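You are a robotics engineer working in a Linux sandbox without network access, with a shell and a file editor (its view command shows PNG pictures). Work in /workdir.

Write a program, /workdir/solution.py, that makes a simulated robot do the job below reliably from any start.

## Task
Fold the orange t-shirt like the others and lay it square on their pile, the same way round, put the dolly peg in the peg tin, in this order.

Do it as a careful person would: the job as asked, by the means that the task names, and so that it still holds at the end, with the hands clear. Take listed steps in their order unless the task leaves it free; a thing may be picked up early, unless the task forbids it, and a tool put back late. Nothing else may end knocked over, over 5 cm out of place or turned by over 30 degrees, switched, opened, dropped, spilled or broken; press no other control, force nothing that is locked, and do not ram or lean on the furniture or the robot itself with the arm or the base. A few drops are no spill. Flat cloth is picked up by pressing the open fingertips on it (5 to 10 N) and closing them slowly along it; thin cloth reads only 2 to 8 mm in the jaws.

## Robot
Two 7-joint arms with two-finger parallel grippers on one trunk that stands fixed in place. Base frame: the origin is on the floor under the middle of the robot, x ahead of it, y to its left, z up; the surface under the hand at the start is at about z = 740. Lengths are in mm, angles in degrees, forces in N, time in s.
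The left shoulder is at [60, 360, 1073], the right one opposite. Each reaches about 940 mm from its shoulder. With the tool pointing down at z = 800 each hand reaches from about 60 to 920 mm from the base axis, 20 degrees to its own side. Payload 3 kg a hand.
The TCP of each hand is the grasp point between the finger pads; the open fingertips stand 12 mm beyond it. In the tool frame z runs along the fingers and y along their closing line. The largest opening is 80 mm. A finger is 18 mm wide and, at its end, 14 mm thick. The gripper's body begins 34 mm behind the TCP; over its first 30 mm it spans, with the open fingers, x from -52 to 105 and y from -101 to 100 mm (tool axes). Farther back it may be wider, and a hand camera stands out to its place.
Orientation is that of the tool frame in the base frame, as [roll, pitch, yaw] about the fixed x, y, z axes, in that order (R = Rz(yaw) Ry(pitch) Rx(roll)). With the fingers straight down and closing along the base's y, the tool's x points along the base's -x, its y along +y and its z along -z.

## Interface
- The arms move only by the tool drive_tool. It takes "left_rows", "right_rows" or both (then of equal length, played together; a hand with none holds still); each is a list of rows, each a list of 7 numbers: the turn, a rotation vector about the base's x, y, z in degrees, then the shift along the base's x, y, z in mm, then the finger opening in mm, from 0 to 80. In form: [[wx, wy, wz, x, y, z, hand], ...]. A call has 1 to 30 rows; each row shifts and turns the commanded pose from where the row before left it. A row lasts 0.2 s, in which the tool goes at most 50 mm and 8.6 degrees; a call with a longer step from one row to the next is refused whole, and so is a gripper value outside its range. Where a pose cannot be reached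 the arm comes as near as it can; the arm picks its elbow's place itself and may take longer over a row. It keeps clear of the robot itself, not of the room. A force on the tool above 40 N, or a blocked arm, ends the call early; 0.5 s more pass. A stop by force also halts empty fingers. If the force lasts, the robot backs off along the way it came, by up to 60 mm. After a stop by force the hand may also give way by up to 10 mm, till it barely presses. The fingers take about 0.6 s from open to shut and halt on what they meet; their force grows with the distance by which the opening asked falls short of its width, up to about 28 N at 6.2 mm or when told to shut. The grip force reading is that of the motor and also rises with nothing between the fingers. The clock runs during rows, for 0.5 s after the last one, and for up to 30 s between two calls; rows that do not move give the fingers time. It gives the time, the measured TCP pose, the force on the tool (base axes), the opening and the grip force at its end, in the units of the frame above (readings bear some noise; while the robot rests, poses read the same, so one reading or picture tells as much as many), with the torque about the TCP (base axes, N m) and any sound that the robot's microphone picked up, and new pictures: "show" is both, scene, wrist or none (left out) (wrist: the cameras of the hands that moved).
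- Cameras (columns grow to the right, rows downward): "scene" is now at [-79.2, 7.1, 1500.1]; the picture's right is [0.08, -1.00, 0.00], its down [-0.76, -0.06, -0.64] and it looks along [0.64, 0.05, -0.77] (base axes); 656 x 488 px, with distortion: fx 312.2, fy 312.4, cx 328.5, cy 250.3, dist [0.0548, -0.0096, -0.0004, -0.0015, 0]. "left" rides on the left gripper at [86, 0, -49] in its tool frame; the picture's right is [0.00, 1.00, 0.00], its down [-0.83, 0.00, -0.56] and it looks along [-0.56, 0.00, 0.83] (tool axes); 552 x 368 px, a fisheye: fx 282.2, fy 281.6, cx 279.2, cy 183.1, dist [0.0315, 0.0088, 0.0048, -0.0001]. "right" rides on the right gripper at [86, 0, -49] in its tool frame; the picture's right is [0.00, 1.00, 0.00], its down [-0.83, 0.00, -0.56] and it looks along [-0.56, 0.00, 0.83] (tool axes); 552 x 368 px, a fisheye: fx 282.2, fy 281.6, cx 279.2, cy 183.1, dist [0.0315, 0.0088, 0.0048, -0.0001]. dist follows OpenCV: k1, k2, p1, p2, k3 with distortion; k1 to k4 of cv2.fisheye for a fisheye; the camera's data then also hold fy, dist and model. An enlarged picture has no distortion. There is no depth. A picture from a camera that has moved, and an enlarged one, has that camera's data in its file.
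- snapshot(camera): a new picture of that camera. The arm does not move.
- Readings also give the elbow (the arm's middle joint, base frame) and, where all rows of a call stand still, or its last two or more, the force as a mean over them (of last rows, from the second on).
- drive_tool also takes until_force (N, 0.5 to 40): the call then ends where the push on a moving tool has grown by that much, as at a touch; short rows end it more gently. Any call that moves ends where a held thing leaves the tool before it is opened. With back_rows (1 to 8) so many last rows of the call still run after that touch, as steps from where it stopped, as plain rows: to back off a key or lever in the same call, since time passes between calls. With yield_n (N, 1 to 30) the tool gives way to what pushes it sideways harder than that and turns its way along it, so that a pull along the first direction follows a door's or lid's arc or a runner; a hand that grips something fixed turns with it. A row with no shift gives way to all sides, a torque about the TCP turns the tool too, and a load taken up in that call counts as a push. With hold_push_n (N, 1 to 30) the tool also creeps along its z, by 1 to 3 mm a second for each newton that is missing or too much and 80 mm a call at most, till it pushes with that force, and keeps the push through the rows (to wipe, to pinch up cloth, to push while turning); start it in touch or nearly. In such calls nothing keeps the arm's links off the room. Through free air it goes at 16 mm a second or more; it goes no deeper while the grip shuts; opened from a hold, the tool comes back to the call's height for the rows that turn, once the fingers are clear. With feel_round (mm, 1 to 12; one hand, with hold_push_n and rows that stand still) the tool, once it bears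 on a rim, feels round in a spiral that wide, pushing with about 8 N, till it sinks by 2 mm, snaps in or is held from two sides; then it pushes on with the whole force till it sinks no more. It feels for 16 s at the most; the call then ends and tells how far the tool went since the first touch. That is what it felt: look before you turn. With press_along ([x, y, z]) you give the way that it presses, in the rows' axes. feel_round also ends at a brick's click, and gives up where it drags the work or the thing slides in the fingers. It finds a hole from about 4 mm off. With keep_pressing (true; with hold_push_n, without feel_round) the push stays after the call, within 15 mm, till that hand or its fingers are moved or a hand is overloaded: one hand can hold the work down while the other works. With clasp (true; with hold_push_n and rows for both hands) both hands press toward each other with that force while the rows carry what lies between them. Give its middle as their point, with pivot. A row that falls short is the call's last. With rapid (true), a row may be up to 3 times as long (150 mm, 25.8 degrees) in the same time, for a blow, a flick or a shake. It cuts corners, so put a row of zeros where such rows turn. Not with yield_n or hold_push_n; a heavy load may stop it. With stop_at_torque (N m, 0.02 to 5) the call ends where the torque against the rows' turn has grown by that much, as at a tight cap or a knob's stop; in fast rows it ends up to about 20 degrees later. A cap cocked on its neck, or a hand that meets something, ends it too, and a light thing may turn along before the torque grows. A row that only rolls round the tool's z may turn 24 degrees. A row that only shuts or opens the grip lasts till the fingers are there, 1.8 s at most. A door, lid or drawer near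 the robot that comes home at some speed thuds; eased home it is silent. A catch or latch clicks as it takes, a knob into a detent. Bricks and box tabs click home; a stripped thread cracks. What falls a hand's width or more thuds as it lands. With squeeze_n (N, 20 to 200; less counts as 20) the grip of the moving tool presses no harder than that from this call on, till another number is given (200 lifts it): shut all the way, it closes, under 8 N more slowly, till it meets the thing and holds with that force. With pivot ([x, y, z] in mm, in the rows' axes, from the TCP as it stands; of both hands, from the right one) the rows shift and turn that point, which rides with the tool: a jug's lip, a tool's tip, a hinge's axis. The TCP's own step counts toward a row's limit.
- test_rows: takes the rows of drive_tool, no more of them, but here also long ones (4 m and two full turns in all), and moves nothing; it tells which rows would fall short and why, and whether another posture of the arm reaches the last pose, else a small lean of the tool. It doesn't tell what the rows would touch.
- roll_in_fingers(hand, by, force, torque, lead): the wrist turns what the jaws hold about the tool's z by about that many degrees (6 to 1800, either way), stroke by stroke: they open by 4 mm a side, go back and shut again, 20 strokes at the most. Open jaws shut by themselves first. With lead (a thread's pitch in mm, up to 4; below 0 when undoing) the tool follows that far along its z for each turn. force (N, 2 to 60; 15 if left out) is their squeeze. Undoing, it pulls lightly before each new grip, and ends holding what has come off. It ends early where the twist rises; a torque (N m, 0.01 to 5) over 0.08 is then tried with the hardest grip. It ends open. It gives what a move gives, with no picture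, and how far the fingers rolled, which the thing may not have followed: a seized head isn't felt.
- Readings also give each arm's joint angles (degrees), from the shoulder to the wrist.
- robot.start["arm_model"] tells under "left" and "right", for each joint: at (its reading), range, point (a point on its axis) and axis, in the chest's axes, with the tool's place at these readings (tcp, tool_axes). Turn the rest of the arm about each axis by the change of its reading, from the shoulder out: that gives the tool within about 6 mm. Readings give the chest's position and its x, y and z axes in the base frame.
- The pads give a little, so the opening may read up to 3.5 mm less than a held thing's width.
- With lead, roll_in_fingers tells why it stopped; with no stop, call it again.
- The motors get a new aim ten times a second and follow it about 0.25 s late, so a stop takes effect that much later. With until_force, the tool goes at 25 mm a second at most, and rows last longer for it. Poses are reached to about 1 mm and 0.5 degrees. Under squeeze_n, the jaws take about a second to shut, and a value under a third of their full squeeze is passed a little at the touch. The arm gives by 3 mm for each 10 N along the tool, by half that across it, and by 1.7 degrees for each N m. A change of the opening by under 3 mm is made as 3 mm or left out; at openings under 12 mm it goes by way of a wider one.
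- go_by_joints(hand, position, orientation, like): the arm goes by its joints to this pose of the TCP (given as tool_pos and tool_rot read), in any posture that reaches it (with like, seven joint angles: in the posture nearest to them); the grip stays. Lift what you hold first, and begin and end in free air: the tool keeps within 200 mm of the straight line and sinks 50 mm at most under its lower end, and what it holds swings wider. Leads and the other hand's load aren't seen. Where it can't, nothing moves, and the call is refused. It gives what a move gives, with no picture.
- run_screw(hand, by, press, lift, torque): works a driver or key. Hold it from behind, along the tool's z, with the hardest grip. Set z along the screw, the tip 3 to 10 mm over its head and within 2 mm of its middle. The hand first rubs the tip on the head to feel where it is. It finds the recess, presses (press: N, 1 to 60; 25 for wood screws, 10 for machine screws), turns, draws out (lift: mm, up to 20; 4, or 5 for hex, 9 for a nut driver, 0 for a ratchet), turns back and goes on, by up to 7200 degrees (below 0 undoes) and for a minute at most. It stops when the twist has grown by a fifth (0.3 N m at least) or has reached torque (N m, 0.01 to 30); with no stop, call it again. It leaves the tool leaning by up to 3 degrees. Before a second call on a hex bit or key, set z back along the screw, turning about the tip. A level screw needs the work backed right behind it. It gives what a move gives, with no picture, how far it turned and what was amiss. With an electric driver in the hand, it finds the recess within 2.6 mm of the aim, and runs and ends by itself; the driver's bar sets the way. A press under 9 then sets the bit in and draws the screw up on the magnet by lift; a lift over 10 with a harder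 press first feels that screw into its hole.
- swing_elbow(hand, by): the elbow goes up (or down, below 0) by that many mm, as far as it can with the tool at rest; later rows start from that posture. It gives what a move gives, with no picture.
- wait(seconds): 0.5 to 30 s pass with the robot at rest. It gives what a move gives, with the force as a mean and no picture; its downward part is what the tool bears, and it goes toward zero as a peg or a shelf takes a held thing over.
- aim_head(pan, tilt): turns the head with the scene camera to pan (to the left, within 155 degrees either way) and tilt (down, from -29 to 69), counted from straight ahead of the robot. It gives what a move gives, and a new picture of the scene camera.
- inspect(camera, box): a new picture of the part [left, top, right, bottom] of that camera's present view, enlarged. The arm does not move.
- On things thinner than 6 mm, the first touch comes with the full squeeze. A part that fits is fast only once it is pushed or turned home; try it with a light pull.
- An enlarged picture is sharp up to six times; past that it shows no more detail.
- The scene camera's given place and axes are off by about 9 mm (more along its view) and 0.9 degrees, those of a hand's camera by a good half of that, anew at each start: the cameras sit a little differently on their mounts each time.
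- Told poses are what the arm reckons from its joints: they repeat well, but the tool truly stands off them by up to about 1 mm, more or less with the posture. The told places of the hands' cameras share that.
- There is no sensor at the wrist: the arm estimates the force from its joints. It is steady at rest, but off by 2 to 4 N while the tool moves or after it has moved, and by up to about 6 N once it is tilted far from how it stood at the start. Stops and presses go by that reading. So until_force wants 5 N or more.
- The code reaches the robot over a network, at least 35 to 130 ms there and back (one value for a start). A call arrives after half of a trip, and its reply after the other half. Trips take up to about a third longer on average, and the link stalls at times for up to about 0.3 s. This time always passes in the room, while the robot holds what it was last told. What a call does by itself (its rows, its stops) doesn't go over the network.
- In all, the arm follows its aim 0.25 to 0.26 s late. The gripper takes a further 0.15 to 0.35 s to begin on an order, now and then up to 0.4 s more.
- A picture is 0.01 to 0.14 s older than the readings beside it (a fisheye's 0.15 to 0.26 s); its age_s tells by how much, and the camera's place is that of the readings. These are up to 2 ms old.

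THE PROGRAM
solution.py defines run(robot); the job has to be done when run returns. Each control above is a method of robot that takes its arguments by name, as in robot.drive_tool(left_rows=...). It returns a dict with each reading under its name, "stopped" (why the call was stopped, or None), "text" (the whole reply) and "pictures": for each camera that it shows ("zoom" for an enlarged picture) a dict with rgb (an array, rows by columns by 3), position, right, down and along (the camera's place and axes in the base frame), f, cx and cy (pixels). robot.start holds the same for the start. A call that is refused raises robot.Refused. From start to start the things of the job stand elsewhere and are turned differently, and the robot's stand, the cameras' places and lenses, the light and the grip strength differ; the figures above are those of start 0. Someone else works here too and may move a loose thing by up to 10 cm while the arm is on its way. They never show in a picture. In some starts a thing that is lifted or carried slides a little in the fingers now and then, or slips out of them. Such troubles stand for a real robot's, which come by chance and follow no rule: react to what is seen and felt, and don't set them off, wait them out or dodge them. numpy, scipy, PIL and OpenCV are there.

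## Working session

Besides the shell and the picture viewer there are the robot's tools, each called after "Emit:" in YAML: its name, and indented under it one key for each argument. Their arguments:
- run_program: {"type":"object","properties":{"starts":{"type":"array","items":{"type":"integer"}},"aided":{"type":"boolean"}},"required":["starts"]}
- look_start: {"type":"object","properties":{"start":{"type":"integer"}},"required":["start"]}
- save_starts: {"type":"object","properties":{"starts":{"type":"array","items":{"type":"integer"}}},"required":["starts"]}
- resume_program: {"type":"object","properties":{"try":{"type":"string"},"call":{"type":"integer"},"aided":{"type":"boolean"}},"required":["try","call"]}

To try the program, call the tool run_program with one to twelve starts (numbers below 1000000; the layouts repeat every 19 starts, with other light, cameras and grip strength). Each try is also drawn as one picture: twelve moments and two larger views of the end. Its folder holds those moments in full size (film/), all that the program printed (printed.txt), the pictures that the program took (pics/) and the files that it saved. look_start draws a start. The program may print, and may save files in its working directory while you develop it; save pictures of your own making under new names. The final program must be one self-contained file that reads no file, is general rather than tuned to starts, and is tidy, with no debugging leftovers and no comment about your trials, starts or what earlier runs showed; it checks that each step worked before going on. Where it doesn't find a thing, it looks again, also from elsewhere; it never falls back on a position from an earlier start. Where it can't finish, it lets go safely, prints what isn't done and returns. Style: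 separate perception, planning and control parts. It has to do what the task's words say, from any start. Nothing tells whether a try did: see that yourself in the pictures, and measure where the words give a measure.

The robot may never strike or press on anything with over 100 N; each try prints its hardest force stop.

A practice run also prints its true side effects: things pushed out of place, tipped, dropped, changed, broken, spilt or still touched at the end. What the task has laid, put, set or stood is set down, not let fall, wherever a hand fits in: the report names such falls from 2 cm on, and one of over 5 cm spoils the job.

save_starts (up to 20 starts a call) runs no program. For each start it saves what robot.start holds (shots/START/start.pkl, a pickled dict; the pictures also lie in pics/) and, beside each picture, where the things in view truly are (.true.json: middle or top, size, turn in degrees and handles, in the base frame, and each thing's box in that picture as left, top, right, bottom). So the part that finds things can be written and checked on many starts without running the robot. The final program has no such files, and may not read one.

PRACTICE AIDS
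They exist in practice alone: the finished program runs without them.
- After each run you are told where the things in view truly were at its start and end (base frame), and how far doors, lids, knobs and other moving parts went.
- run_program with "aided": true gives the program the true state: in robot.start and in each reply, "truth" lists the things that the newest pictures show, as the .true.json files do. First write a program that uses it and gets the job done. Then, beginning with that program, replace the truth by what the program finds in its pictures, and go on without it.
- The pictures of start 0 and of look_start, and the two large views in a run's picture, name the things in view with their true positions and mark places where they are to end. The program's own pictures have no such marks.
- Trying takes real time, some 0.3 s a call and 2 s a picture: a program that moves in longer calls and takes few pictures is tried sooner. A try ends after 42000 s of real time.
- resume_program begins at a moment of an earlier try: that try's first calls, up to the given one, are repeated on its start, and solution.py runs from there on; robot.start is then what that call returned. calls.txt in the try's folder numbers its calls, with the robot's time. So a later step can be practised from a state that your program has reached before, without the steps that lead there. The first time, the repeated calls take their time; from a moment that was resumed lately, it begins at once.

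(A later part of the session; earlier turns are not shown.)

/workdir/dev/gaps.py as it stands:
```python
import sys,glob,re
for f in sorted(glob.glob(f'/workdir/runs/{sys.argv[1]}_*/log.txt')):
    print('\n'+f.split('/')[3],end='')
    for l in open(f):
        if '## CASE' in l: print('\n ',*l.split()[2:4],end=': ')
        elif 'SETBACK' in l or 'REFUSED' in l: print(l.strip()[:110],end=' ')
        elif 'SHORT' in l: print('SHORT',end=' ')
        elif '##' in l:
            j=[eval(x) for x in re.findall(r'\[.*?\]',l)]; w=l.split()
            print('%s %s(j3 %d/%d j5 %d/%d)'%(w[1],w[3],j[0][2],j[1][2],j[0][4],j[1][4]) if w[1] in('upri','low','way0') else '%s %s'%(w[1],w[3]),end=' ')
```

Emit:
run_program:
  starts: [326,327,328,330,334]
  aided: true

```text
start 326: the program ran to its end; ended at 53 s after 27 calls; force stops 0; side effects: none; picture: runs/061_start326/film.png
truly, at the start (base frame, mm): orange t-shirt middle [499.0, 87.0, 770.0], its own corners (two of the hem, then the upper outer ends) [[468.0, 99.0, 746.0], [461.0, 74.0, 746.0], [523.0, 0.0, 745.0], [397.0, 148.0, 745.0]], the middle of its top edge [508.0, 134.0, 745.0], 25% lying open; dolly peg middle [774.0, 2.0, 748.0], turned -132.0 degrees; peg tin top [745.0, -639.0, 744.0], turned -110.0 degrees; shallow laundry basket middle [488.0, 73.0, 765.0], turned -82.0 degrees; blue two-by-two brick middle [483.0, 301.0, 752.0], turned 87.0 degrees; clear blue two-by-two brick middle [486.0, 364.0, 752.0], turned -94.0 degrees; red two-by-four brick middle [545.0, 404.0, 752.0], turned 91.0 degrees; yellow two-by-two brick middle [366.0, 270.0, 752.0], turned 94.0 degrees; black two-by-two brick middle [482.0, 423.0, 752.0], turned 94.0 degrees; leaflet middle [774.0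, 515.0, 873.0], turned -90.0 degrees; blue two-by-four brick middle [364.0, 346.0, 752.0], turned -91.0 degrees; yellow two-by-two brick middle [426.0, 421.0, 752.0], turned -92.0 degrees
truly, at the end (base frame, mm): orange t-shirt middle [499.0, 87.0, 770.0], its own corners (two of the hem, then the upper outer ends) [[468.0, 99.0, 746.0], [461.0, 74.0, 746.0], [523.0, 0.0, 745.0], [397.0, 148.0, 745.0]], the middle of its top edge [508.0, 134.0, 745.0], 25% lying open; dolly peg middle [774.0, 2.0, 748.0], turned -132.0 degrees; peg tin top [745.0, -639.0, 744.0], turned -110.0 degrees; grey base plate middle [451.0, 577.0, 745.0], turned 90.0 degrees; yellow two-by-two brick middle [364.0, 421.0, 752.0], turned 86.0 degrees; yellow two-by-two brick middle [426.0, 421.0, 752.0], turned -92.0 degrees; black two-by-two brick middle [482.0, 423.0, 752.0], turned 94.0 degrees; blue two-by-four brick middle [364.0, 346.0, 752.0], turned -91.0 degrees; clear blue two-by-two brick middle [486.0, 364.0, 752.0], turned -94.0 degrees; red two-by-four brick middle [545.0, 404.0, 752.0], turned 91.0 degrees

start 327: the program ran to its end; ended at 53 s after 27 calls; force stops 0; side effects: none; picture: runs/061_start327/film.png
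truly, at the start (base frame, mm): orange t-shirt middle [424.0, 53.0, 770.0], its own corners (two of the hem, then the upper outer ends) [[396.0, 70.0, 746.0], [385.0, 47.0, 746.0], [434.0, -36.0, 745.0], [335.0, 131.0, 745.0]], the middle of its top edge [441.0, 99.0, 745.0], 25% lying open; dolly peg middle [650.0, -79.0, 748.0], turned -1.0 degrees; peg tin top [698.0, -648.0, 744.0], turned -93.0 degrees; shallow laundry basket middle [411.0, 41.0, 765.0], turned -91.0 degrees; yellow two-by-two brick middle [316.0, 220.0, 752.0], turned 94.0 degrees; blue two-by-two brick middle [433.0, 251.0, 752.0], turned 87.0 degrees; folded green t-shirt middle [401.0, -739.0, 771.0], turned -87.0 degrees; peg tin middle [698.0, -648.0, 755.0], turned -93.0 degrees; folded red t-shirt middle [412.0, -734.0, 750.0], turned -89.0 degrees; blue two-by-four brick middle [314.0, 296.0, 752.0], turned -91.0 degrees; clear blue two-by-two brick middle [436.0, 314.0, 752.0], turned -94.0 degrees
truly, at the end (base frame, mm): orange t-shirt middle [424.0, 53.0, 770.0], its own corners (two of the hem, then the upper outer ends) [[396.0, 70.0, 746.0], [385.0, 47.0, 746.0], [434.0, -36.0, 745.0], [335.0, 131.0, 745.0]], the middle of its top edge [441.0, 99.0, 745.0], 25% lying open; dolly peg middle [650.0, -79.0, 748.0], turned -1.0 degrees; peg tin top [698.0, -648.0, 744.0], turned -93.0 degrees; grey base plate middle [401.0, 527.0, 745.0], turned 90.0 degrees; yellow two-by-two brick middle [314.0, 370.0, 752.0], turned 86.0 degrees; yellow two-by-two brick middle [376.0, 371.0, 752.0], turned -92.0 degrees; black two-by-two brick middle [432.0, 373.0, 752.0], turned 94.0 degrees; blue two-by-four brick middle [314.0, 296.0, 752.0], turned -91.0 degrees; red two-by-four brick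 middle [495.0, 354.0, 752.0], turned 91.0 degrees; clear blue two-by-two brick middle [436.0, 314.0, 752.0], turned -94.0 degrees; leaflet middle [937.0, -525.0, 873.0], turned 90.0 degrees

start 328: the program ran to its end; ended at 53 s after 27 calls; force stops 0; side effects: none; picture: runs/061_start328/film.png
truly, at the start (base frame, mm): orange t-shirt middle [421.0, 205.0, 770.0], its own corners (two of the hem, then the upper outer ends) [[396.0, 225.0, 746.0], [382.0, 204.0, 746.0], [420.0, 115.0, 745.0], [343.0, 293.0, 745.0]], the middle of its top edge [444.0, 248.0, 745.0], 24% lying open; dolly peg middle [602.0, 137.0, 748.0], turned -119.0 degrees; peg tin top [629.0, -454.0, 744.0], turned -100.0 degrees; shallow laundry basket middle [407.0, 195.0, 765.0], turned -99.0 degrees; blue two-by-two brick middle [433.0, 451.0, 752.0], turned 87.0 degrees; yellow two-by-two brick middle [316.0, 420.0, 752.0], turned 94.0 degrees; clear blue two-by-two brick middle [436.0, 514.0, 752.0], turned -94.0 degrees; blue two-by-four brick middle [314.0, 496.0, 752.0], turned -91.0 degrees; red two-by-four brick middle [495.0, 554.0, 752.0], turned 91.0 degrees; peg tin middle [629.0, -454.0, 755.0], turned -100.0 degrees; black two-by-two brick middle [432.0, 573.0, 752.0], turned 94.0 degrees; yellow two-by-two brick middle [376.0, 571.0, 752.0], turned -92.0 degrees; yellow two-by-two brick middle [314.0, 570.0, 752.0], turned 86.0 degrees
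truly, at the end (base frame, mm): orange t-shirt middle [421.0, 205.0, 770.0], its own corners (two of the hem, then the upper outer ends) [[396.0, 225.0, 746.0], [382.0, 204.0, 746.0], [420.0, 115.0, 745.0], [343.0, 293.0, 745.0]], the middle of its top edge [444.0, 248.0, 745.0], 24% lying open; dolly peg middle [602.0, 137.0, 748.0], turned -119.0 degrees; peg tin top [629.0, -454.0, 744.0], turned -100.0 degrees; yellow two-by-two brick middle [314.0, 570.0, 752.0], turned 86.0 degrees; yellow two-by-two brick middle [376.0, 571.0, 752.0], turned -92.0 degrees; blue two-by-four brick middle [314.0, 496.0, 752.0], turned -91.0 degrees; black two-by-two brick middle [432.0, 573.0, 752.0], turned 94.0 degrees; clear blue two-by-two brick middle [436.0, 514.0, 752.0], turned -94.0 degrees; grey base plate middle [401.0, 727.0, 745.0], turned 90.0 degrees; yellow two-by-two brick middle [316.0, 420.0, 752.0], turned 94.0 degrees; blue two-by-two brick middle [433.0, 451.0, 752.0], turned 87.0 degrees; red two-by-four brick middle [495.0, 554.0, 752.0], turned 91.0 degrees

start 330: the program ran to its end; ended at 53 s after 27 calls; force stops 0; side effects: none; picture: runs/061_start330/film.png
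truly, at the start (base frame, mm): orange t-shirt middle [542.0, 218.0, 770.0], its own corners (two of the hem, then the upper outer ends) [[512.0, 230.0, 746.0], [504.0, 205.0, 746.0], [566.0, 131.0, 745.0], [441.0, 280.0, 745.0]], the middle of its top edge [552.0, 265.0, 745.0], 25% lying open; dolly peg middle [803.0, 255.0, 748.0], turned -41.0 degrees; peg tin top [763.0, -512.0, 744.0], turned -63.0 degrees; shallow laundry basket middle [531.0, 204.0, 765.0], turned -82.0 degrees; yellow two-by-two brick middle [416.0, 419.0, 752.0], turned 94.0 degrees; blue two-by-two brick middle [533.0, 451.0, 752.0], turned 87.0 degrees; clear blue two-by-two brick middle [536.0, 514.0, 752.0], turned -94.0 degrees; blue two-by-four brick middle [414.0, 496.0, 752.0], turned -91.0 degrees; folded green t-shirt middle [495.0, -549.0, 771.0], turned -85.0 degrees
truly, at the end (base frame, mm): orange t-shirt middle [542.0, 218.0, 770.0], its own corners (two of the hem, then the upper outer ends) [[512.0, 230.0, 746.0], [504.0, 205.0, 746.0], [566.0, 131.0, 745.0], [441.0, 280.0, 745.0]], the middle of its top edge [552.0, 265.0, 745.0], 25% lying open; dolly peg middle [803.0, 255.0, 748.0], turned -41.0 degrees; peg tin top [763.0, -512.0, 744.0], turned -63.0 degrees; yellow two-by-two brick middle [414.0, 570.0, 752.0], turned 86.0 degrees; blue two-by-four brick middle [414.0, 496.0, 752.0], turned -91.0 degrees; yellow two-by-two brick middle [476.0, 571.0, 752.0], turned -92.0 degrees; yellow two-by-two brick middle [416.0, 419.0, 752.0], turned 94.0 degrees; black two-by-two brick middle [532.0, 573.0, 752.0], turned 94.0 degrees; grey base plate middle [501.0, 727.0, 745.0], turned 90.0 degrees; clear blue two-by-two brick middle [536.0, 514.0, 752.0], turned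 -94.0 degrees; blue two-by-two brick middle [533.0, 451.0, 752.0], turned 87.0 degrees; red two-by-four brick middle [596.0, 554.0, 752.0], turned 91.0 degrees

start 334: the program ran to its end; ended at 54 s after 28 calls; force stops 0; side effects: none; picture: runs/061_start334/film.png
truly, at the start (base frame, mm): orange t-shirt middle [555.0, 470.0, 770.0], its own corners (two of the hem, then the upper outer ends) [[532.0, 493.0, 746.0], [516.0, 473.0, 746.0], [545.0, 380.0, 745.0], [485.0, 566.0, 745.0]], the middle of its top edge [582.0, 511.0, 745.0], 25% lying open; dolly peg middle [762.0, 455.0, 748.0], turned -142.0 degrees; peg tin top [744.0, -221.0, 744.0], turned -90.0 degrees; shallow laundry basket middle [540.0, 461.0, 765.0], turned -104.0 degrees; yellow two-by-two brick middle [366.0, 670.0, 752.0], turned 94.0 degrees; blue two-by-two brick middle [483.0, 701.0, 752.0], turned 87.0 degrees; blue two-by-four brick middle [364.0, 746.0, 752.0], turned -91.0 degrees; clear blue two-by-two brick middle [486.0, 764.0, 752.0], turned -94.0 degrees; yellow two-by-two brick middle [426.0, 821.0, 752.0], turned -92.0 degrees; yellow two-by-two brick middle [364.0, 821.0, 752.0], turned 86.0 degrees; black two-by-two brick middle [482.0, 823.0, 752.0], turned 94.0 degrees; red two-by-four brick middle [545.0, 804.0, 752.0], turned 91.0 degrees; folded green t-shirt middle [448.0, -298.0, 771.0], turned -85.0 degrees; folded red t-shirt middle [460.0, -291.0, 750.0], turned -88.0 degrees; peg tin middle [744.0, -221.0, 755.0], turned -90.0 degrees
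truly, at the end (base frame, mm): orange t-shirt middle [555.0, 470.0, 770.0], its own corners (two of the hem, then the upper outer ends) [[532.0, 493.0, 746.0], [516.0, 473.0, 746.0], [545.0, 380.0, 745.0], [485.0, 566.0, 745.0]], the middle of its top edge [582.0, 511.0, 745.0], 25% lying open; dolly peg middle [762.0, 455.0, 748.0], turned -142.0 degrees; peg tin top [744.0, -221.0, 744.0], turned -90.0 degrees; yellow two-by-two brick middle [366.0, 670.0, 752.0], turned 94.0 degrees; blue two-by-four brick middle [364.0, 746.0, 752.0], turned -91.0 degrees; blue two-by-two brick middle [483.0, 701.0, 752.0], turned 87.0 degrees; yellow two-by-two brick middle [364.0, 821.0, 752.0], turned 86.0 degrees; clear blue two-by-two brick middle [486.0, 764.0, 752.0], turned -94.0 degrees; yellow two-by-two brick middle [426.0, 821.0, 752.0], turned -92.0 degrees; shallow laundry basket middle [540.0, 461.0, 765.0], turned -104.0 degrees; black two-by-two brick middle [482.0, 823.0, 752.0], turned 94.0 degrees; leaflet middle [986.0, -75.0, 873.0], turned 90.0 degrees; peg tin middle [744.0, -221.0, 755.0], turned -90.0 degrees; red two-by-four brick middle [545.0, 804.0, 752.0], turned 91.0 degrees
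```

```bash
cd /workdir; python dev/gaps.py 061; echo; for s in 326 327 328 330 334; do sed -n '/CASE 1/,/upri/p' runs/061_start$s/log.txt | grep SWING | tail -2 | cut -c1-170; done
```

```text
061_start326
  1 -: upri 32(j3 -8/76 j5 2/-1) over 34 low 33(j3 -7/44 j5 1/-16) re 8 re 50 way0 65(j3 -6/56 j5 1/-6) way1 57 way2 57 way3 43 way4 44 way5 42 way6 41 
061_start327
  1 -: upri 48(j3 -5/90 j5 0/0) over 48 low 50(j3 -4/45 j5 0/-15) re 23 re 62 way0 74(j3 -1/60 j5 0/-6) way1 73 way2 50 way3 48 way4 11 SHORT way5 16 SHORT way6 4 
061_start328
  1 -: upri 60(j3 0/88 j5 0/-3) over 60 low 59(j3 0/42 j5 0/-5) re 35 re 73 way0 63(j3 4/64 j5 1/-1) way1 63 way2 56 way3 6 SHORT way4 13 SHORT SHORT way5 5 SHORT SHORT way6 6 
061_start330
  1 -: upri 53(j3 2/74 j5 -2/-4) over 53 low 52(j3 2/42 j5 -2/-9) re 39 re 66 way0 61(j3 8/60 j5 -1/-10) way1 62 way2 53 way3 40 way4 41 way5 39 way6 34 
061_start334
  1 -: upri 50(j3 80/24 j5 -1/-2) over 49 low 52(j3 37/13 j5 4/-4) re 62 re 68 way0 60(j3 60/25 j5 5/-8) way1 56 way2 49 way3 44 way4 41 way5 50 way6 50 
  SWING left t=18 [351, -355, 830, -67, -11, 15] [0, 0, 0, 0, 0, 0] [75, 50, -8, 85, 2, 27, 2] [1, 0, -1, 0, 2, 0, 1]
  SWING right t=22 [400, -456, 830, 113, 3, -18] [0, 0, 0, 0, 0, 0] [-102, 16, 76, 159, -1, 28, -137] [-1, 1, 1, 0, -1, 0, 1]
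  SWING left t=18 [319, -361, 830, -73, -9, 16] [0, 0, 0, 0, 0, 0] [75, 49, -5, 87, 0, 26, -1] [0, 0, 0, 0, 0, 0, 1]
  SWING right t=22 [352, -484, 830, 107, 2, -18] [0, 0, 0, 0, 0, 0] [-125, 14, 90, 164, 0, 28, -139] [0, 0, 0, 0, 0, 0, 0]
  SWING left t=17 [347, -162, 830, -72, -9, 16] [0, 0, 0, 0, 0, 0] [61, 27, 0, 129, 0, 5, -11] [-1, 0, 1, 0, 0, 0, 0]
  SWING right t=21 [383, -281, 830, 108, 3, -16] [0, 0, 0, 0, 0, 0] [-87, 17, 88, 167, -3, 15, -103] [0, 1, -1, 0, -3, 0, 0]
  SWING left t=18 [385, -156, 830, -74, -9, 16] [0, 0, 0, 0, 0, 0] [55, 28, 2, 126, -2, 7, -15] [0, 0, 0, 0, -2, 0, 1]
  SWING right t=21 [420, -266, 830, 106, 1, -18] [0, 0, 0, 0, 0, 0] [-72, 20, 74, 162, -4, 14, -101] [-1, 1, 0, 0, -4, 1, 0]
  SWING left t=19 [343, 148, 830, -90, 1, 14] [0, 1, 0, 0, 0, 0] [-53, 13, 80, 168, -1, 4, -62] [-1, 0, 0, 0, -1, 1, -3]
  SWING right t=21 [333, 31, 830, 90, -4, -15] [0, -1, 0, 0, 0, 0] [29, 16, 24, 150, -2, 1, -38] [-1, 0, 0, 0, -2, 0, -1]
```

```bash
cd /workdir && ls && ls dev | head -80 && wc -l src/*.py dev/solution_054.py && diff -r src /tmp/src_054
```

```text
__pycache__
dev
pics
runs
shots
solution.py
src
start0
views
at.py
base.py
basket.py
cols.py
e1.py
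e10.py
e11.py
e12.py
e13.py
e2.py
e3.py
e4.py
e5.py
e6.py
e7.py
e8.py
e9.py
ed.py
ends.py
final.py
fold.sh
gaps.py
green.py
grow.py
half.py
half2.py
hangs.py
held.py
hook.py
hp.py
hp2.py
key.py
last.py
last.sh
lay.py
lays.py
mk.sh
mock.py
mont.py
pick.py
raw.py
refit.py
rows.py
s1.py
s2.py
s3.py
s4.py
s5.py
s6.py
s7.py
shear.py
sleeves.py
solution_046.py
solution_051.py
solution_054.py
states.py
story.py
sum.sh
t1.py
t10.py
t11.py
t12.py
t13.py
t13b.py
t14.py
t15.py
t16.py
t17.py
t18.py
t19.py
t2.py
t20.py
t3.py
t4.py
t5.py
t6.py
t7.py
t8.py
t9.py
tidy.py
    87 src/a_common.py
   122 src/b1_view.py
   145 src/b2_things.py
   220 src/b3_shirt.py
   105 src/b4_slab.py
   317 src/c1_plan.py
   191 src/c2_fold.py
   226 src/d1_arms.py
   142 src/e1_unfold.py
   274 src/e2_fold.py
  1812 dev/solution_054.py
  3641 total
diff -r src/c1_plan.py /tmp/src_054/c1_plan.py
74,83d73
< def leaning_posture(hand, pose):
<     """Roughly the joint angles with which the whole arm leans along with the hand; a drawn-in arm stays upright."""
<     (wrist, hinge), angles, side = wrist_of(hand, pose), posture(hand, pose)[0], SIDE[hand]
<     reach = (wrist - SHOULDER[hand]) / stretch_of(hand, pose)
<     upper = unit(np.degrees(np.arccos(reach[2])) - angles[1]) @ (reach, side * np.cross(hinge, reach))
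<     level = side * np.cross(upper, (0, 0, 1))
<     twist = heading((hinge @ level, side * np.cross(hinge, level) @ upper))
<     return [-side * heading(upper), np.degrees(np.arccos(upper[2])), twist, *angles[3:]] if abs(twist) < 105 else angles
< 
< 
diff -r src/d1_arms.py /tmp/src_054/d1_arms.py
78,79c78,79
<     def swing(self, hand, pose, joints):
<         """Take a hand through free air by its joints, into the posture nearest to these angles."""
---
>     def swing(self, hand, pose):
>         """Take a hand through free air by its joints, which also brings its elbow back up."""
83c83
<                                                    like=[float(angle) for angle in joints])
---
>                                                    like=[float(angle) for angle in posture(hand, pose)[0]])
100c100
<             self.swing(hand, above[hand], posture(hand, above[hand])[0])
---
>             self.swing(hand, above[hand])
109,115d108
< 
<     def close_in(self, pinches):
<         """Bring the hands over two pinches that lie close together, with the elbows out to keep the wrists apart."""
<         poses = {hand: eased(hand, at_height(pinch.pose, HOP_Z)) for hand, pinch in pinches.items()}
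<         self.travel(parted(poses, 90.0, shift=6.0))
<         for hand, pose in poses.items():
<             self.swing(hand, pose, leaning_posture(hand, pose))
```

```bash
cd /workdir && cp dev/solution_054.py solution.py && cat src/d1_arms.py && sed -n 1,130p src/c1_plan.py
```

```text
# ======================================================================================
# Control
# ======================================================================================

class Arms:
    """Moves the hands through poses and works their fingers."""

    def __init__(self, robot):
        self.robot, self.reading = robot, robot.start
        self.jaws = dict.fromkeys(HANDS, OPEN)

    def pose(self, hand):
        point = np.array(self.reading[hand + '_tool_pos'], float)
        axes = Rotation.from_euler('xyz', self.reading[hand + '_tool_rot'], degrees=True).as_matrix()
        up = -axes[:, 2]
        pose = make_pose(point, point[2], 0.0, unit(heading(up)) * heading((up[2], length(up[:2]))))
        pose[3] = within_wrist(hand, point, -heading(tool_axes(pose).T @ axes[:, 0]))
        return pose

    def poses(self):
        return {hand: self.pose(hand) for hand in HANDS}

    def opening(self, hand):
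        return self.reading[hand + '_opening']

    def holds(self, hand):
        return self.jaws[hand] == 0 and self.opening(hand) > 0.6

    def drive(self, steps, **options):
        """Play each hand's steps (turn, shift and opening); to run into something unasked is a setback."""
        for first in range(0, len(next(iter(steps.values()))), 30):
            rows = {hand + '_rows': np.array(steps[hand][first:first + 30], float).tolist() for hand in steps}
            try:
                self.reading = self.robot.drive_tool(**rows, **options)
            except self.robot.Refused as refusal:
                raise Setback(f'a move was refused: {refusal}') from refusal
            if self.reading['stopped']:
                if 'until_force' in options or 'left the tool' in self.reading['stopped']:
                    return
                raise Setback(self.reading['stopped'])

    def follow(self, ways, step=45.0, rest=0, **options):
        """Move the hands together, each through its list of poses."""
        now = {hand: self.pose(hand) for hand in ways}
        steps = {hand: [] for hand in ways}
        for goals in zip(*ways.values()):
            changes = {hand: goal - now[hand] for hand, goal in zip(ways, goals)}
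            count = 1 + int(max(max(length(d[:3]) / step, length(d[3:]) / 7.0) for d in changes.values()))
            for hand, _ in itertools.product(ways, range(count)):
                then = now[hand] + changes[hand] / count
                turn = Rotation.from_matrix(tool_axes(then) @ tool_axes(now[hand]).T).as_rotvec(degrees=True)
                steps[hand].append([*turn, *(then - now[hand])[:3], self.jaws[hand]])
                now[hand] = then
        self.drive({hand: steps[hand] + [[0.0] * 6 + [self.jaws[hand]]] * rest for hand in ways}, **options)

    def are_at(self, goals, tolerance):
        return all(length((self.pose(hand) - goal)[:3]) < tolerance for hand, goal in goals.items())

    def carry(self, ways, **options):
        """Follow the ways to their ends with something in each hand, and see that it is still there."""
        for _ in range(4):
            ways = {hand: [eased(hand, pose) for pose in way] for hand, way in ways.items()}
            self.follow(ways, **options)
            if not all(map(self.holds, ways)):
                raise Setback('what was held has slipped out of the fingers')
            if 'until_force' in options or self.are_at({hand: way[-1] for hand, way in ways.items()}, 15.0):
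                return
            ways = plan_going_on(ways, self.poses())
        raise Setback('a hand does not get to its place')

    def rise(self, hands, z):
        poses = {hand: eased(hand, at_height(self.pose(hand), z)) for hand in hands if self.pose(hand)[2] < z - 10}
        if len(poses) == 2:
            poses = parted(poses, 70.0, shift=10.0)
        if poses:
            self.follow({hand: [pose] for hand, pose in poses.items()})

    def swing(self, hand, pose, joints):
        """Take a hand through free air by its joints, into the posture nearest to these angles."""
        angles = Rotation.from_matrix(tool_axes(pose)).as_euler('xyz', degrees=True)
        try:
            self.reading = self.robot.go_by_joints(hand=hand, position=pose[:3].tolist(), orientation=angles.tolist(),
                                                   like=[float(angle) for angle in joints])
        except self.robot.Refused:
            self.follow({hand: [eased(hand, between) for between in np.linspace(self.pose(hand), pose, 6)]})
        if self.reading['stopped']:
            raise Setback(self.reading['stopped'])

    def travel(self, goals, **options):
        """Bring empty hands to poses, over all that stands on the table; an idle hand makes way."""
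        places = {hand: PARKING[hand] for hand in HANDS if not self.holds(hand)}
        places.update(goals)
        above = {hand: eased(hand, at_height(pose, max(pose[2], TRAVEL_Z))) for hand, pose in places.items()
                 if length(at_height(pose - self.pose(hand), 0)) > 60}
        if len(above) == 2:
            above = parted(above, 70.0, shift=10.0)
        self.rise(above, TRAVEL_Z)
        self.rise(places, HOP_Z)
        for hand in sorted(above, key=lambda hand: -arm_gap({hand: above[hand], OTHER[hand]: self.pose(OTHER[hand])})):
            self.swing(hand, above[hand], posture(hand, above[hand])[0])
        if goals:
            self.follow({hand: [eased(hand, at_height(goal, max(goal[2], z))) for z in (HOP_Z, 0)]
                         for hand, goal in goals.items()}, **options)
        for _ in range(3):
            if self.are_at(goals, 12.0):
                return
            self.follow({hand: [goal] for hand, goal in goals.items()}, **options)
        raise Setback('a hand does not get to its place')

    def close_in(self, pinches):
        """Bring the hands over two pinches that lie close together, with the elbows out to keep the wrists apart."""
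        poses = {hand: eased(hand, at_height(pinch.pose, HOP_Z)) for hand, pinch in pinches.items()}
        self.travel(parted(poses, 90.0, shift=6.0))
        for hand, pose in poses.items():
            self.swing(hand, pose, leaning_posture(hand, pose))

    def pinch(self, pinches, thickness=0.0):
        """Press the open fingers on the cloth and shut them along it."""
        self.jaws.update({hand: pinch.width for hand, pinch in pinches.items()})
        self.travel({hand: at_height(pinch.pose, pinch.pose[2] + 50 + thickness) for hand, pinch in pinches.items()})
        self.follow({hand: [at_height(pinch.pose, pinch.pose[2] + 6 + thickness)] for hand, pinch in pinches.items()},
                    step=6, until_force=12)
        self.jaws.update(dict.fromkeys(pinches, 0.0))
        self.drive({hand: [[0.0] * 6 + [pinch.width]] * int(4 + thickness / 3)
                    + [[0, 0, 0, *pinch.slide / 5, 0, pinch.width * left / 5] for left in (4, 3, 2, 1, 0)]
                    + [[0.0] * 7] for hand, pinch in pinches.items()}, hold_push_n=7)
        if max(map(self.opening, pinches)) > 4:
            self.drive({hand: [[0.0] * 7] * 2 for hand in pinches}, hold_push_n=7)

    def pinch_both(self, plans, thickness=0.0):
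        """Try pairs of pinches till both hands hold the cloth."""
        for pinches in plans:
            self.pinch({hand: pinch for hand, pinch in pinches.items() if not self.holds(hand)}, thickness=thickness)
            if all(map(self.holds, HANDS)):
                return
        raise Setback('the shirt could not be pinched with both hands')

    def release(self, directions, width=28.0):
        """Open the fingers a little and draw them off the cloth, each hand in its direction."""
        self.jaws.update(dict.fromkeys(directions, width))
        self.drive({hand: [[0.0] * 6 + [width]] for hand in directions})
        self.follow({hand: [eased(hand, self.pose(hand) + make_pose(on * unit(direction), up, 0.0))
                            for on, up in ((12, 4), (24, 24), (24, 68))] for hand, direction in directions.items()})


class Eyes:
    """Takes pictures with the hands' cameras."""

    # Camera places from which the two hands survey the table: x, y to the hand's side, height, yaw, lean.
    SURVEY = ((330, 280, 400, 40, 0), (430, 300, 480, 0, 24), (500, 500, 520, 90, 24),
              (640, 420, 420, 130, 12), (600, 290, 580, 175, 24))

    def __init__(self, arms):
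        self.arms = arms
        self.mounts, self.table_tints = {}, {}

    def survey(self):
        """Look over the whole table from several places; this also tells how the cameras sit."""
        shots = {hand: [] for hand in HANDS}
        self.arms.jaws = dict.fromkeys(HANDS, OPEN)
        for x, y, height, yaw, lean in self.SURVEY:
            self.arms.travel({hand: camera_pose((x, y * side), height, -yaw * side, lean)
                              for hand, side in SIDE.items()}, rest=2, show='wrist')
            for hand in HANDS:
                shots[hand].append((self.arms.reading['pictures'][hand], self.arms.pose(hand)))
        sights = []
        for hand in HANDS:
            self.mounts[hand] = find_mount(shots[hand])
            views = [View(picture, pose, self.mounts[hand]) for picture, pose in shots[hand]]
            if hand not in self.table_tints:
                self.table_tints[hand] = find_table_tint(views)
            sights += [Sight(view, self.table_tints[hand], TableMap.GRID, TABLE) for view in views]
        return TableMap(sights)

    def look(self, hand, point, radius, z, height=520.0):
        """An enlarged picture of the surroundings of a point, taken from above and laid on the level z."""
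        self.arms.jaws[hand] = OPEN
        self.arms.travel({hand: plan_look(hand, point, height, self.arms.pose(hand)[3])})
        return self.glance(hand, point, radius, z)

    def glance(self, hand, point, radius, z):
        """The same from where the hand is."""
        pose, mount = self.arms.pose(hand), self.mounts[hand]
        picture = self.arms.robot.inspect(camera=hand, box=picture_box(pose, point, radius))['pictures']['zoom']
        grid = Grid(point - 1.2 * radius, point + 1.2 * radius, 1.0)
        return Sight(View(picture, pose, mount), self.table_tints[hand], grid, z)


class Bench:
    """What all steps share: the robot, the map of the table and the lane where there is room to work."""

    def __init__(self, robot):
        self.arms = Arms(robot)
        self.eyes = Eyes(self.arms)
        self.table = self.eyes.survey()
        self.lane = plan_lane(self.table)

    @contextmanager
    def trying(self):
        """After a setback within this block the hands are emptied and the job goes on below it."""
        try:
            yield
        except Setback as setback:
            print(f'Setback: {setback}')
            self.let_go()

    def let_go(self):
        """Set down in the lane whatever the hands hold, and lift them off."""
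        arms = self.arms
        poses = {hand: arms.pose(hand) for hand in HANDS if arms.holds(hand)}
        if poses:
            middle = np.mean(list(poses.values()), 0)
            shift = self.lane.to_table((300, 0)) - middle[:2]
            if middle[2] > TABLE + 45:
                with suppress(Setback):
                    arms.travel({})
                ways = {hand: [make_pose(pose[:2] + share * shift, z, pose[3], pose[4:])
                               for share, z in ((0, max(pose[2], HOP_Z)), (1, HOP_Z), (1, TABLE + 38))]
                        for hand, pose in poses.items()}
                with suppress(Setback):
                    arms.carry({hand: plan_setting_down(hand, way, self.table) for hand, way in ways.items()})
            with suppress(Setback):
                arms.release(dict.fromkeys(poses, self.lane.angle), width=50.0)
        arms.jaws = dict.fromkeys(HANDS, 50.0)


# ======================================================================================
# Planning
# ======================================================================================

SHOULDER = {hand: np.array([60.0, 360.0 * side, 1073.0]) for hand, side in SIDE.items()}
UPPER_ARM, FOREARM, WRIST_BACK, WRIST_ASIDE = 326.6, 392.8, 207.0, 88.0
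LEAST_STRETCH, MOST_STRETCH, ARM_RADIUS, ARM_ROOM = 245.0, 703.0, 52.0, 38.0
YAW_RANGE = 145.0
THING_HEIGHT, MOST_OVERREACH = 58.0, 35.0
HOP_Z, TRAVEL_Z = TABLE + 90.0, TABLE + 290.0
PARKING = {hand: make_pose((300.0, 600.0 * side), TABLE + 320, -45.0 * side) for hand, side in SIDE.items()}
# In the tool frame: the underside of the gripper's body and of its camera, and the wrist above them.
BODY = np.array([(x, y, -34.0) for x in range(-34, 35, 17) for y in range(-100, 101, 25)]
                + [(x, y, -34.0) for x in (-52, 52, 70, 88, 105) for y in (-24, 0, 24)]
                + [(x, y, -220.0) for x, y in 55 * unit(np.arange(0, 360, 45)).T])

Pinch = namedtuple('Pinch', 'pose slide width cost')
PINCH_WIDTH = 40.0


def yaw_middle(hand, point):
    """The yaw at which the wrist's last joint stands in the middle of its range."""
    return heading(point[:2] - SHOULDER[hand][:2]) - 45.0 * SIDE[hand]


def within_wrist(hand, point, yaw):
    middle = yaw_middle(hand, point)
    return middle + wrap(yaw - middle)


def wrist_of(hand, pose):
    """The middle of the wrist, and the direction of its hinge toward the other arm."""
    along = tool_axes(pose)[:, 2]
    flange = pose[:3] - WRIST_BACK * along
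    hinge = np.cross(along, flange - SHOULDER[hand])
    hinge /= length(hinge)
    return flange - WRIST_ASIDE * np.cross(hinge, along), hinge * SIDE[hand]


def stretch_of(hand, pose):
    return length(wrist_of(hand, pose)[0] - SHOULDER[hand])


def in_reach(hand, pose):
    return (LEAST_STRETCH <= stretch_of(hand, pose) <= MOST_STRETCH
            and abs(pose[3] - yaw_middle(hand, pose)) <= YAW_RANGE)


def eased(hand, pose):
    """The pose turned into the wrist's range, and leaning to or from the shoulder as far as its reach needs."""
    pose = pose.copy()
    middle = yaw_middle(hand, pose)
    pose[3] = np.clip(pose[3], middle - YAW_RANGE + 1, middle + YAW_RANGE - 1)
    step = unit(heading(SHOULDER[hand][:2] - pose[:2])) * (2.0 if stretch_of(hand, pose) > FOREARM else -2.0)
    while length(pose[4:]) < 54 and not in_reach(hand, pose):
        pose[4:] += step
    return pose


def posture(hand, pose):
    """Roughly the joint angles with which the arm holds a pose with its elbow up, and the place of that elbow."""
    reach = wrist_of(hand, pose)[0] - SHOULDER[hand]
    span, bearing = length(reach), heading(reach)
    cosines = [(UPPER_ARM ** 2 + a ** 2 - b ** 2) / (2 * UPPER_ARM * a) for a, b in ((span, FOREARM), (FOREARM, span))]
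    at_shoulder, at_elbow = np.degrees(np.arccos(np.clip(cosines, -1, 1)))
    slant = heading((reach[2], length(reach[:2]))) - at_shoulder
    upper, elbow = slant - 14.6, 206.8 - at_elbow
    angles = [-SIDE[hand] * bearing, upper, 0.0, elbow, 0.0, 180 - upper - elbow + pose[4:] @ unit(bearing),
              SIDE[hand] * (pose[3] - bearing)]
    up, out = UPPER_ARM * unit(slant)
    return angles, SHOULDER[hand] + (*(out * unit(bearing)), up)


def leaning_posture(hand, pose):
    """Roughly the joint angles with which the whole arm leans along with the hand; a drawn-in arm stays upright."""
    (wrist, hinge), angles, side = wrist_of(hand, pose), posture(hand, pose)[0], SIDE[hand]
    reach = (wrist - SHOULDER[hand]) / stretch_of(hand, pose)
    upper = unit(np.degrees(np.arccos(reach[2])) - angles[1]) @ (reach, side * np.cross(hinge, reach))
    level = side * np.cross(upper, (0, 0, 1))
    twist = heading((hinge @ level, side * np.cross(hinge, level) @ upper))
    return [-side * heading(upper), np.degrees(np.arccos(upper[2])), twist, *angles[3:]] if abs(twist) < 105 else angles


def arm_balls(hand, pose):
    """The middles of a row of balls that covers the forearm and the hand."""
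    (wrist, hinge), elbow = wrist_of(hand, pose), posture(hand, pose)[1]
    in_hand = [(0, 0, -240), (0, 0, -140), (0, 55, -70), (0, -55, -70), (60, 0, -70)]
    return np.vstack([np.linspace(elbow, wrist + 80 * hinge, 5), wrist, in_base(pose, in_hand)])


def gap_between(balls, others):
    return length(balls[:, None] - others).min() - 2 * ARM_RADIUS


def arm_gap(poses):
    return gap_between(*itertools.starmap(arm_balls, poses.items()))


def parted(poses, gap, lean=0.0, shift=0.0):
    """Both hands' poses, leaning or shifted apart in steps of that size till the arms keep a gap.

    Far from the robot neither hand shifts ahead, and near it neither shifts back.
    """
    away = unit(heading(poses['left'] - poses['right']))
    back = np.copysign(away[0], (poses['left'][0] + poses['right'][0]) / 2 - 500)
    steps = {hand: make_pose(shift * (side * away - (back, 0)), 0.0, 0.0, side * lean * away)
             for hand, side in SIDE.items()}
    for count in range(9):
        apart = {hand: eased(hand, poses[hand] + count * steps[hand]) for hand in HANDS}
        if arm_gap(apart) > gap:
            break
    return apart


def plan_going_on(ways, poses):
    """The rest of the ways from where a move fell short, with the hands leaning apart up to their last poses."""
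    lean = make_pose((0, 0), 0, 0, 6 * unit(heading(poses['left'] - poses['right'])))
    passed = np.argmin(sum(length((way - poses[hand])[:, :3]) for hand, way in ways.items()))
    return {hand: [pose + SIDE[hand] * lean for pose in (poses[hand], *way[passed + 1:-1])] + way[-1:]
            for hand, way in ways.items()}


def in_base(pose, points):
    return pose[:3] + np.asarray(points) @ tool_axes(pose).T


def fingertips(pose, width):
    return in_base(pose, [(x, side * (width / 2 + 14), 10) for x in (-9, 9) for side in (-1, 1)])
```

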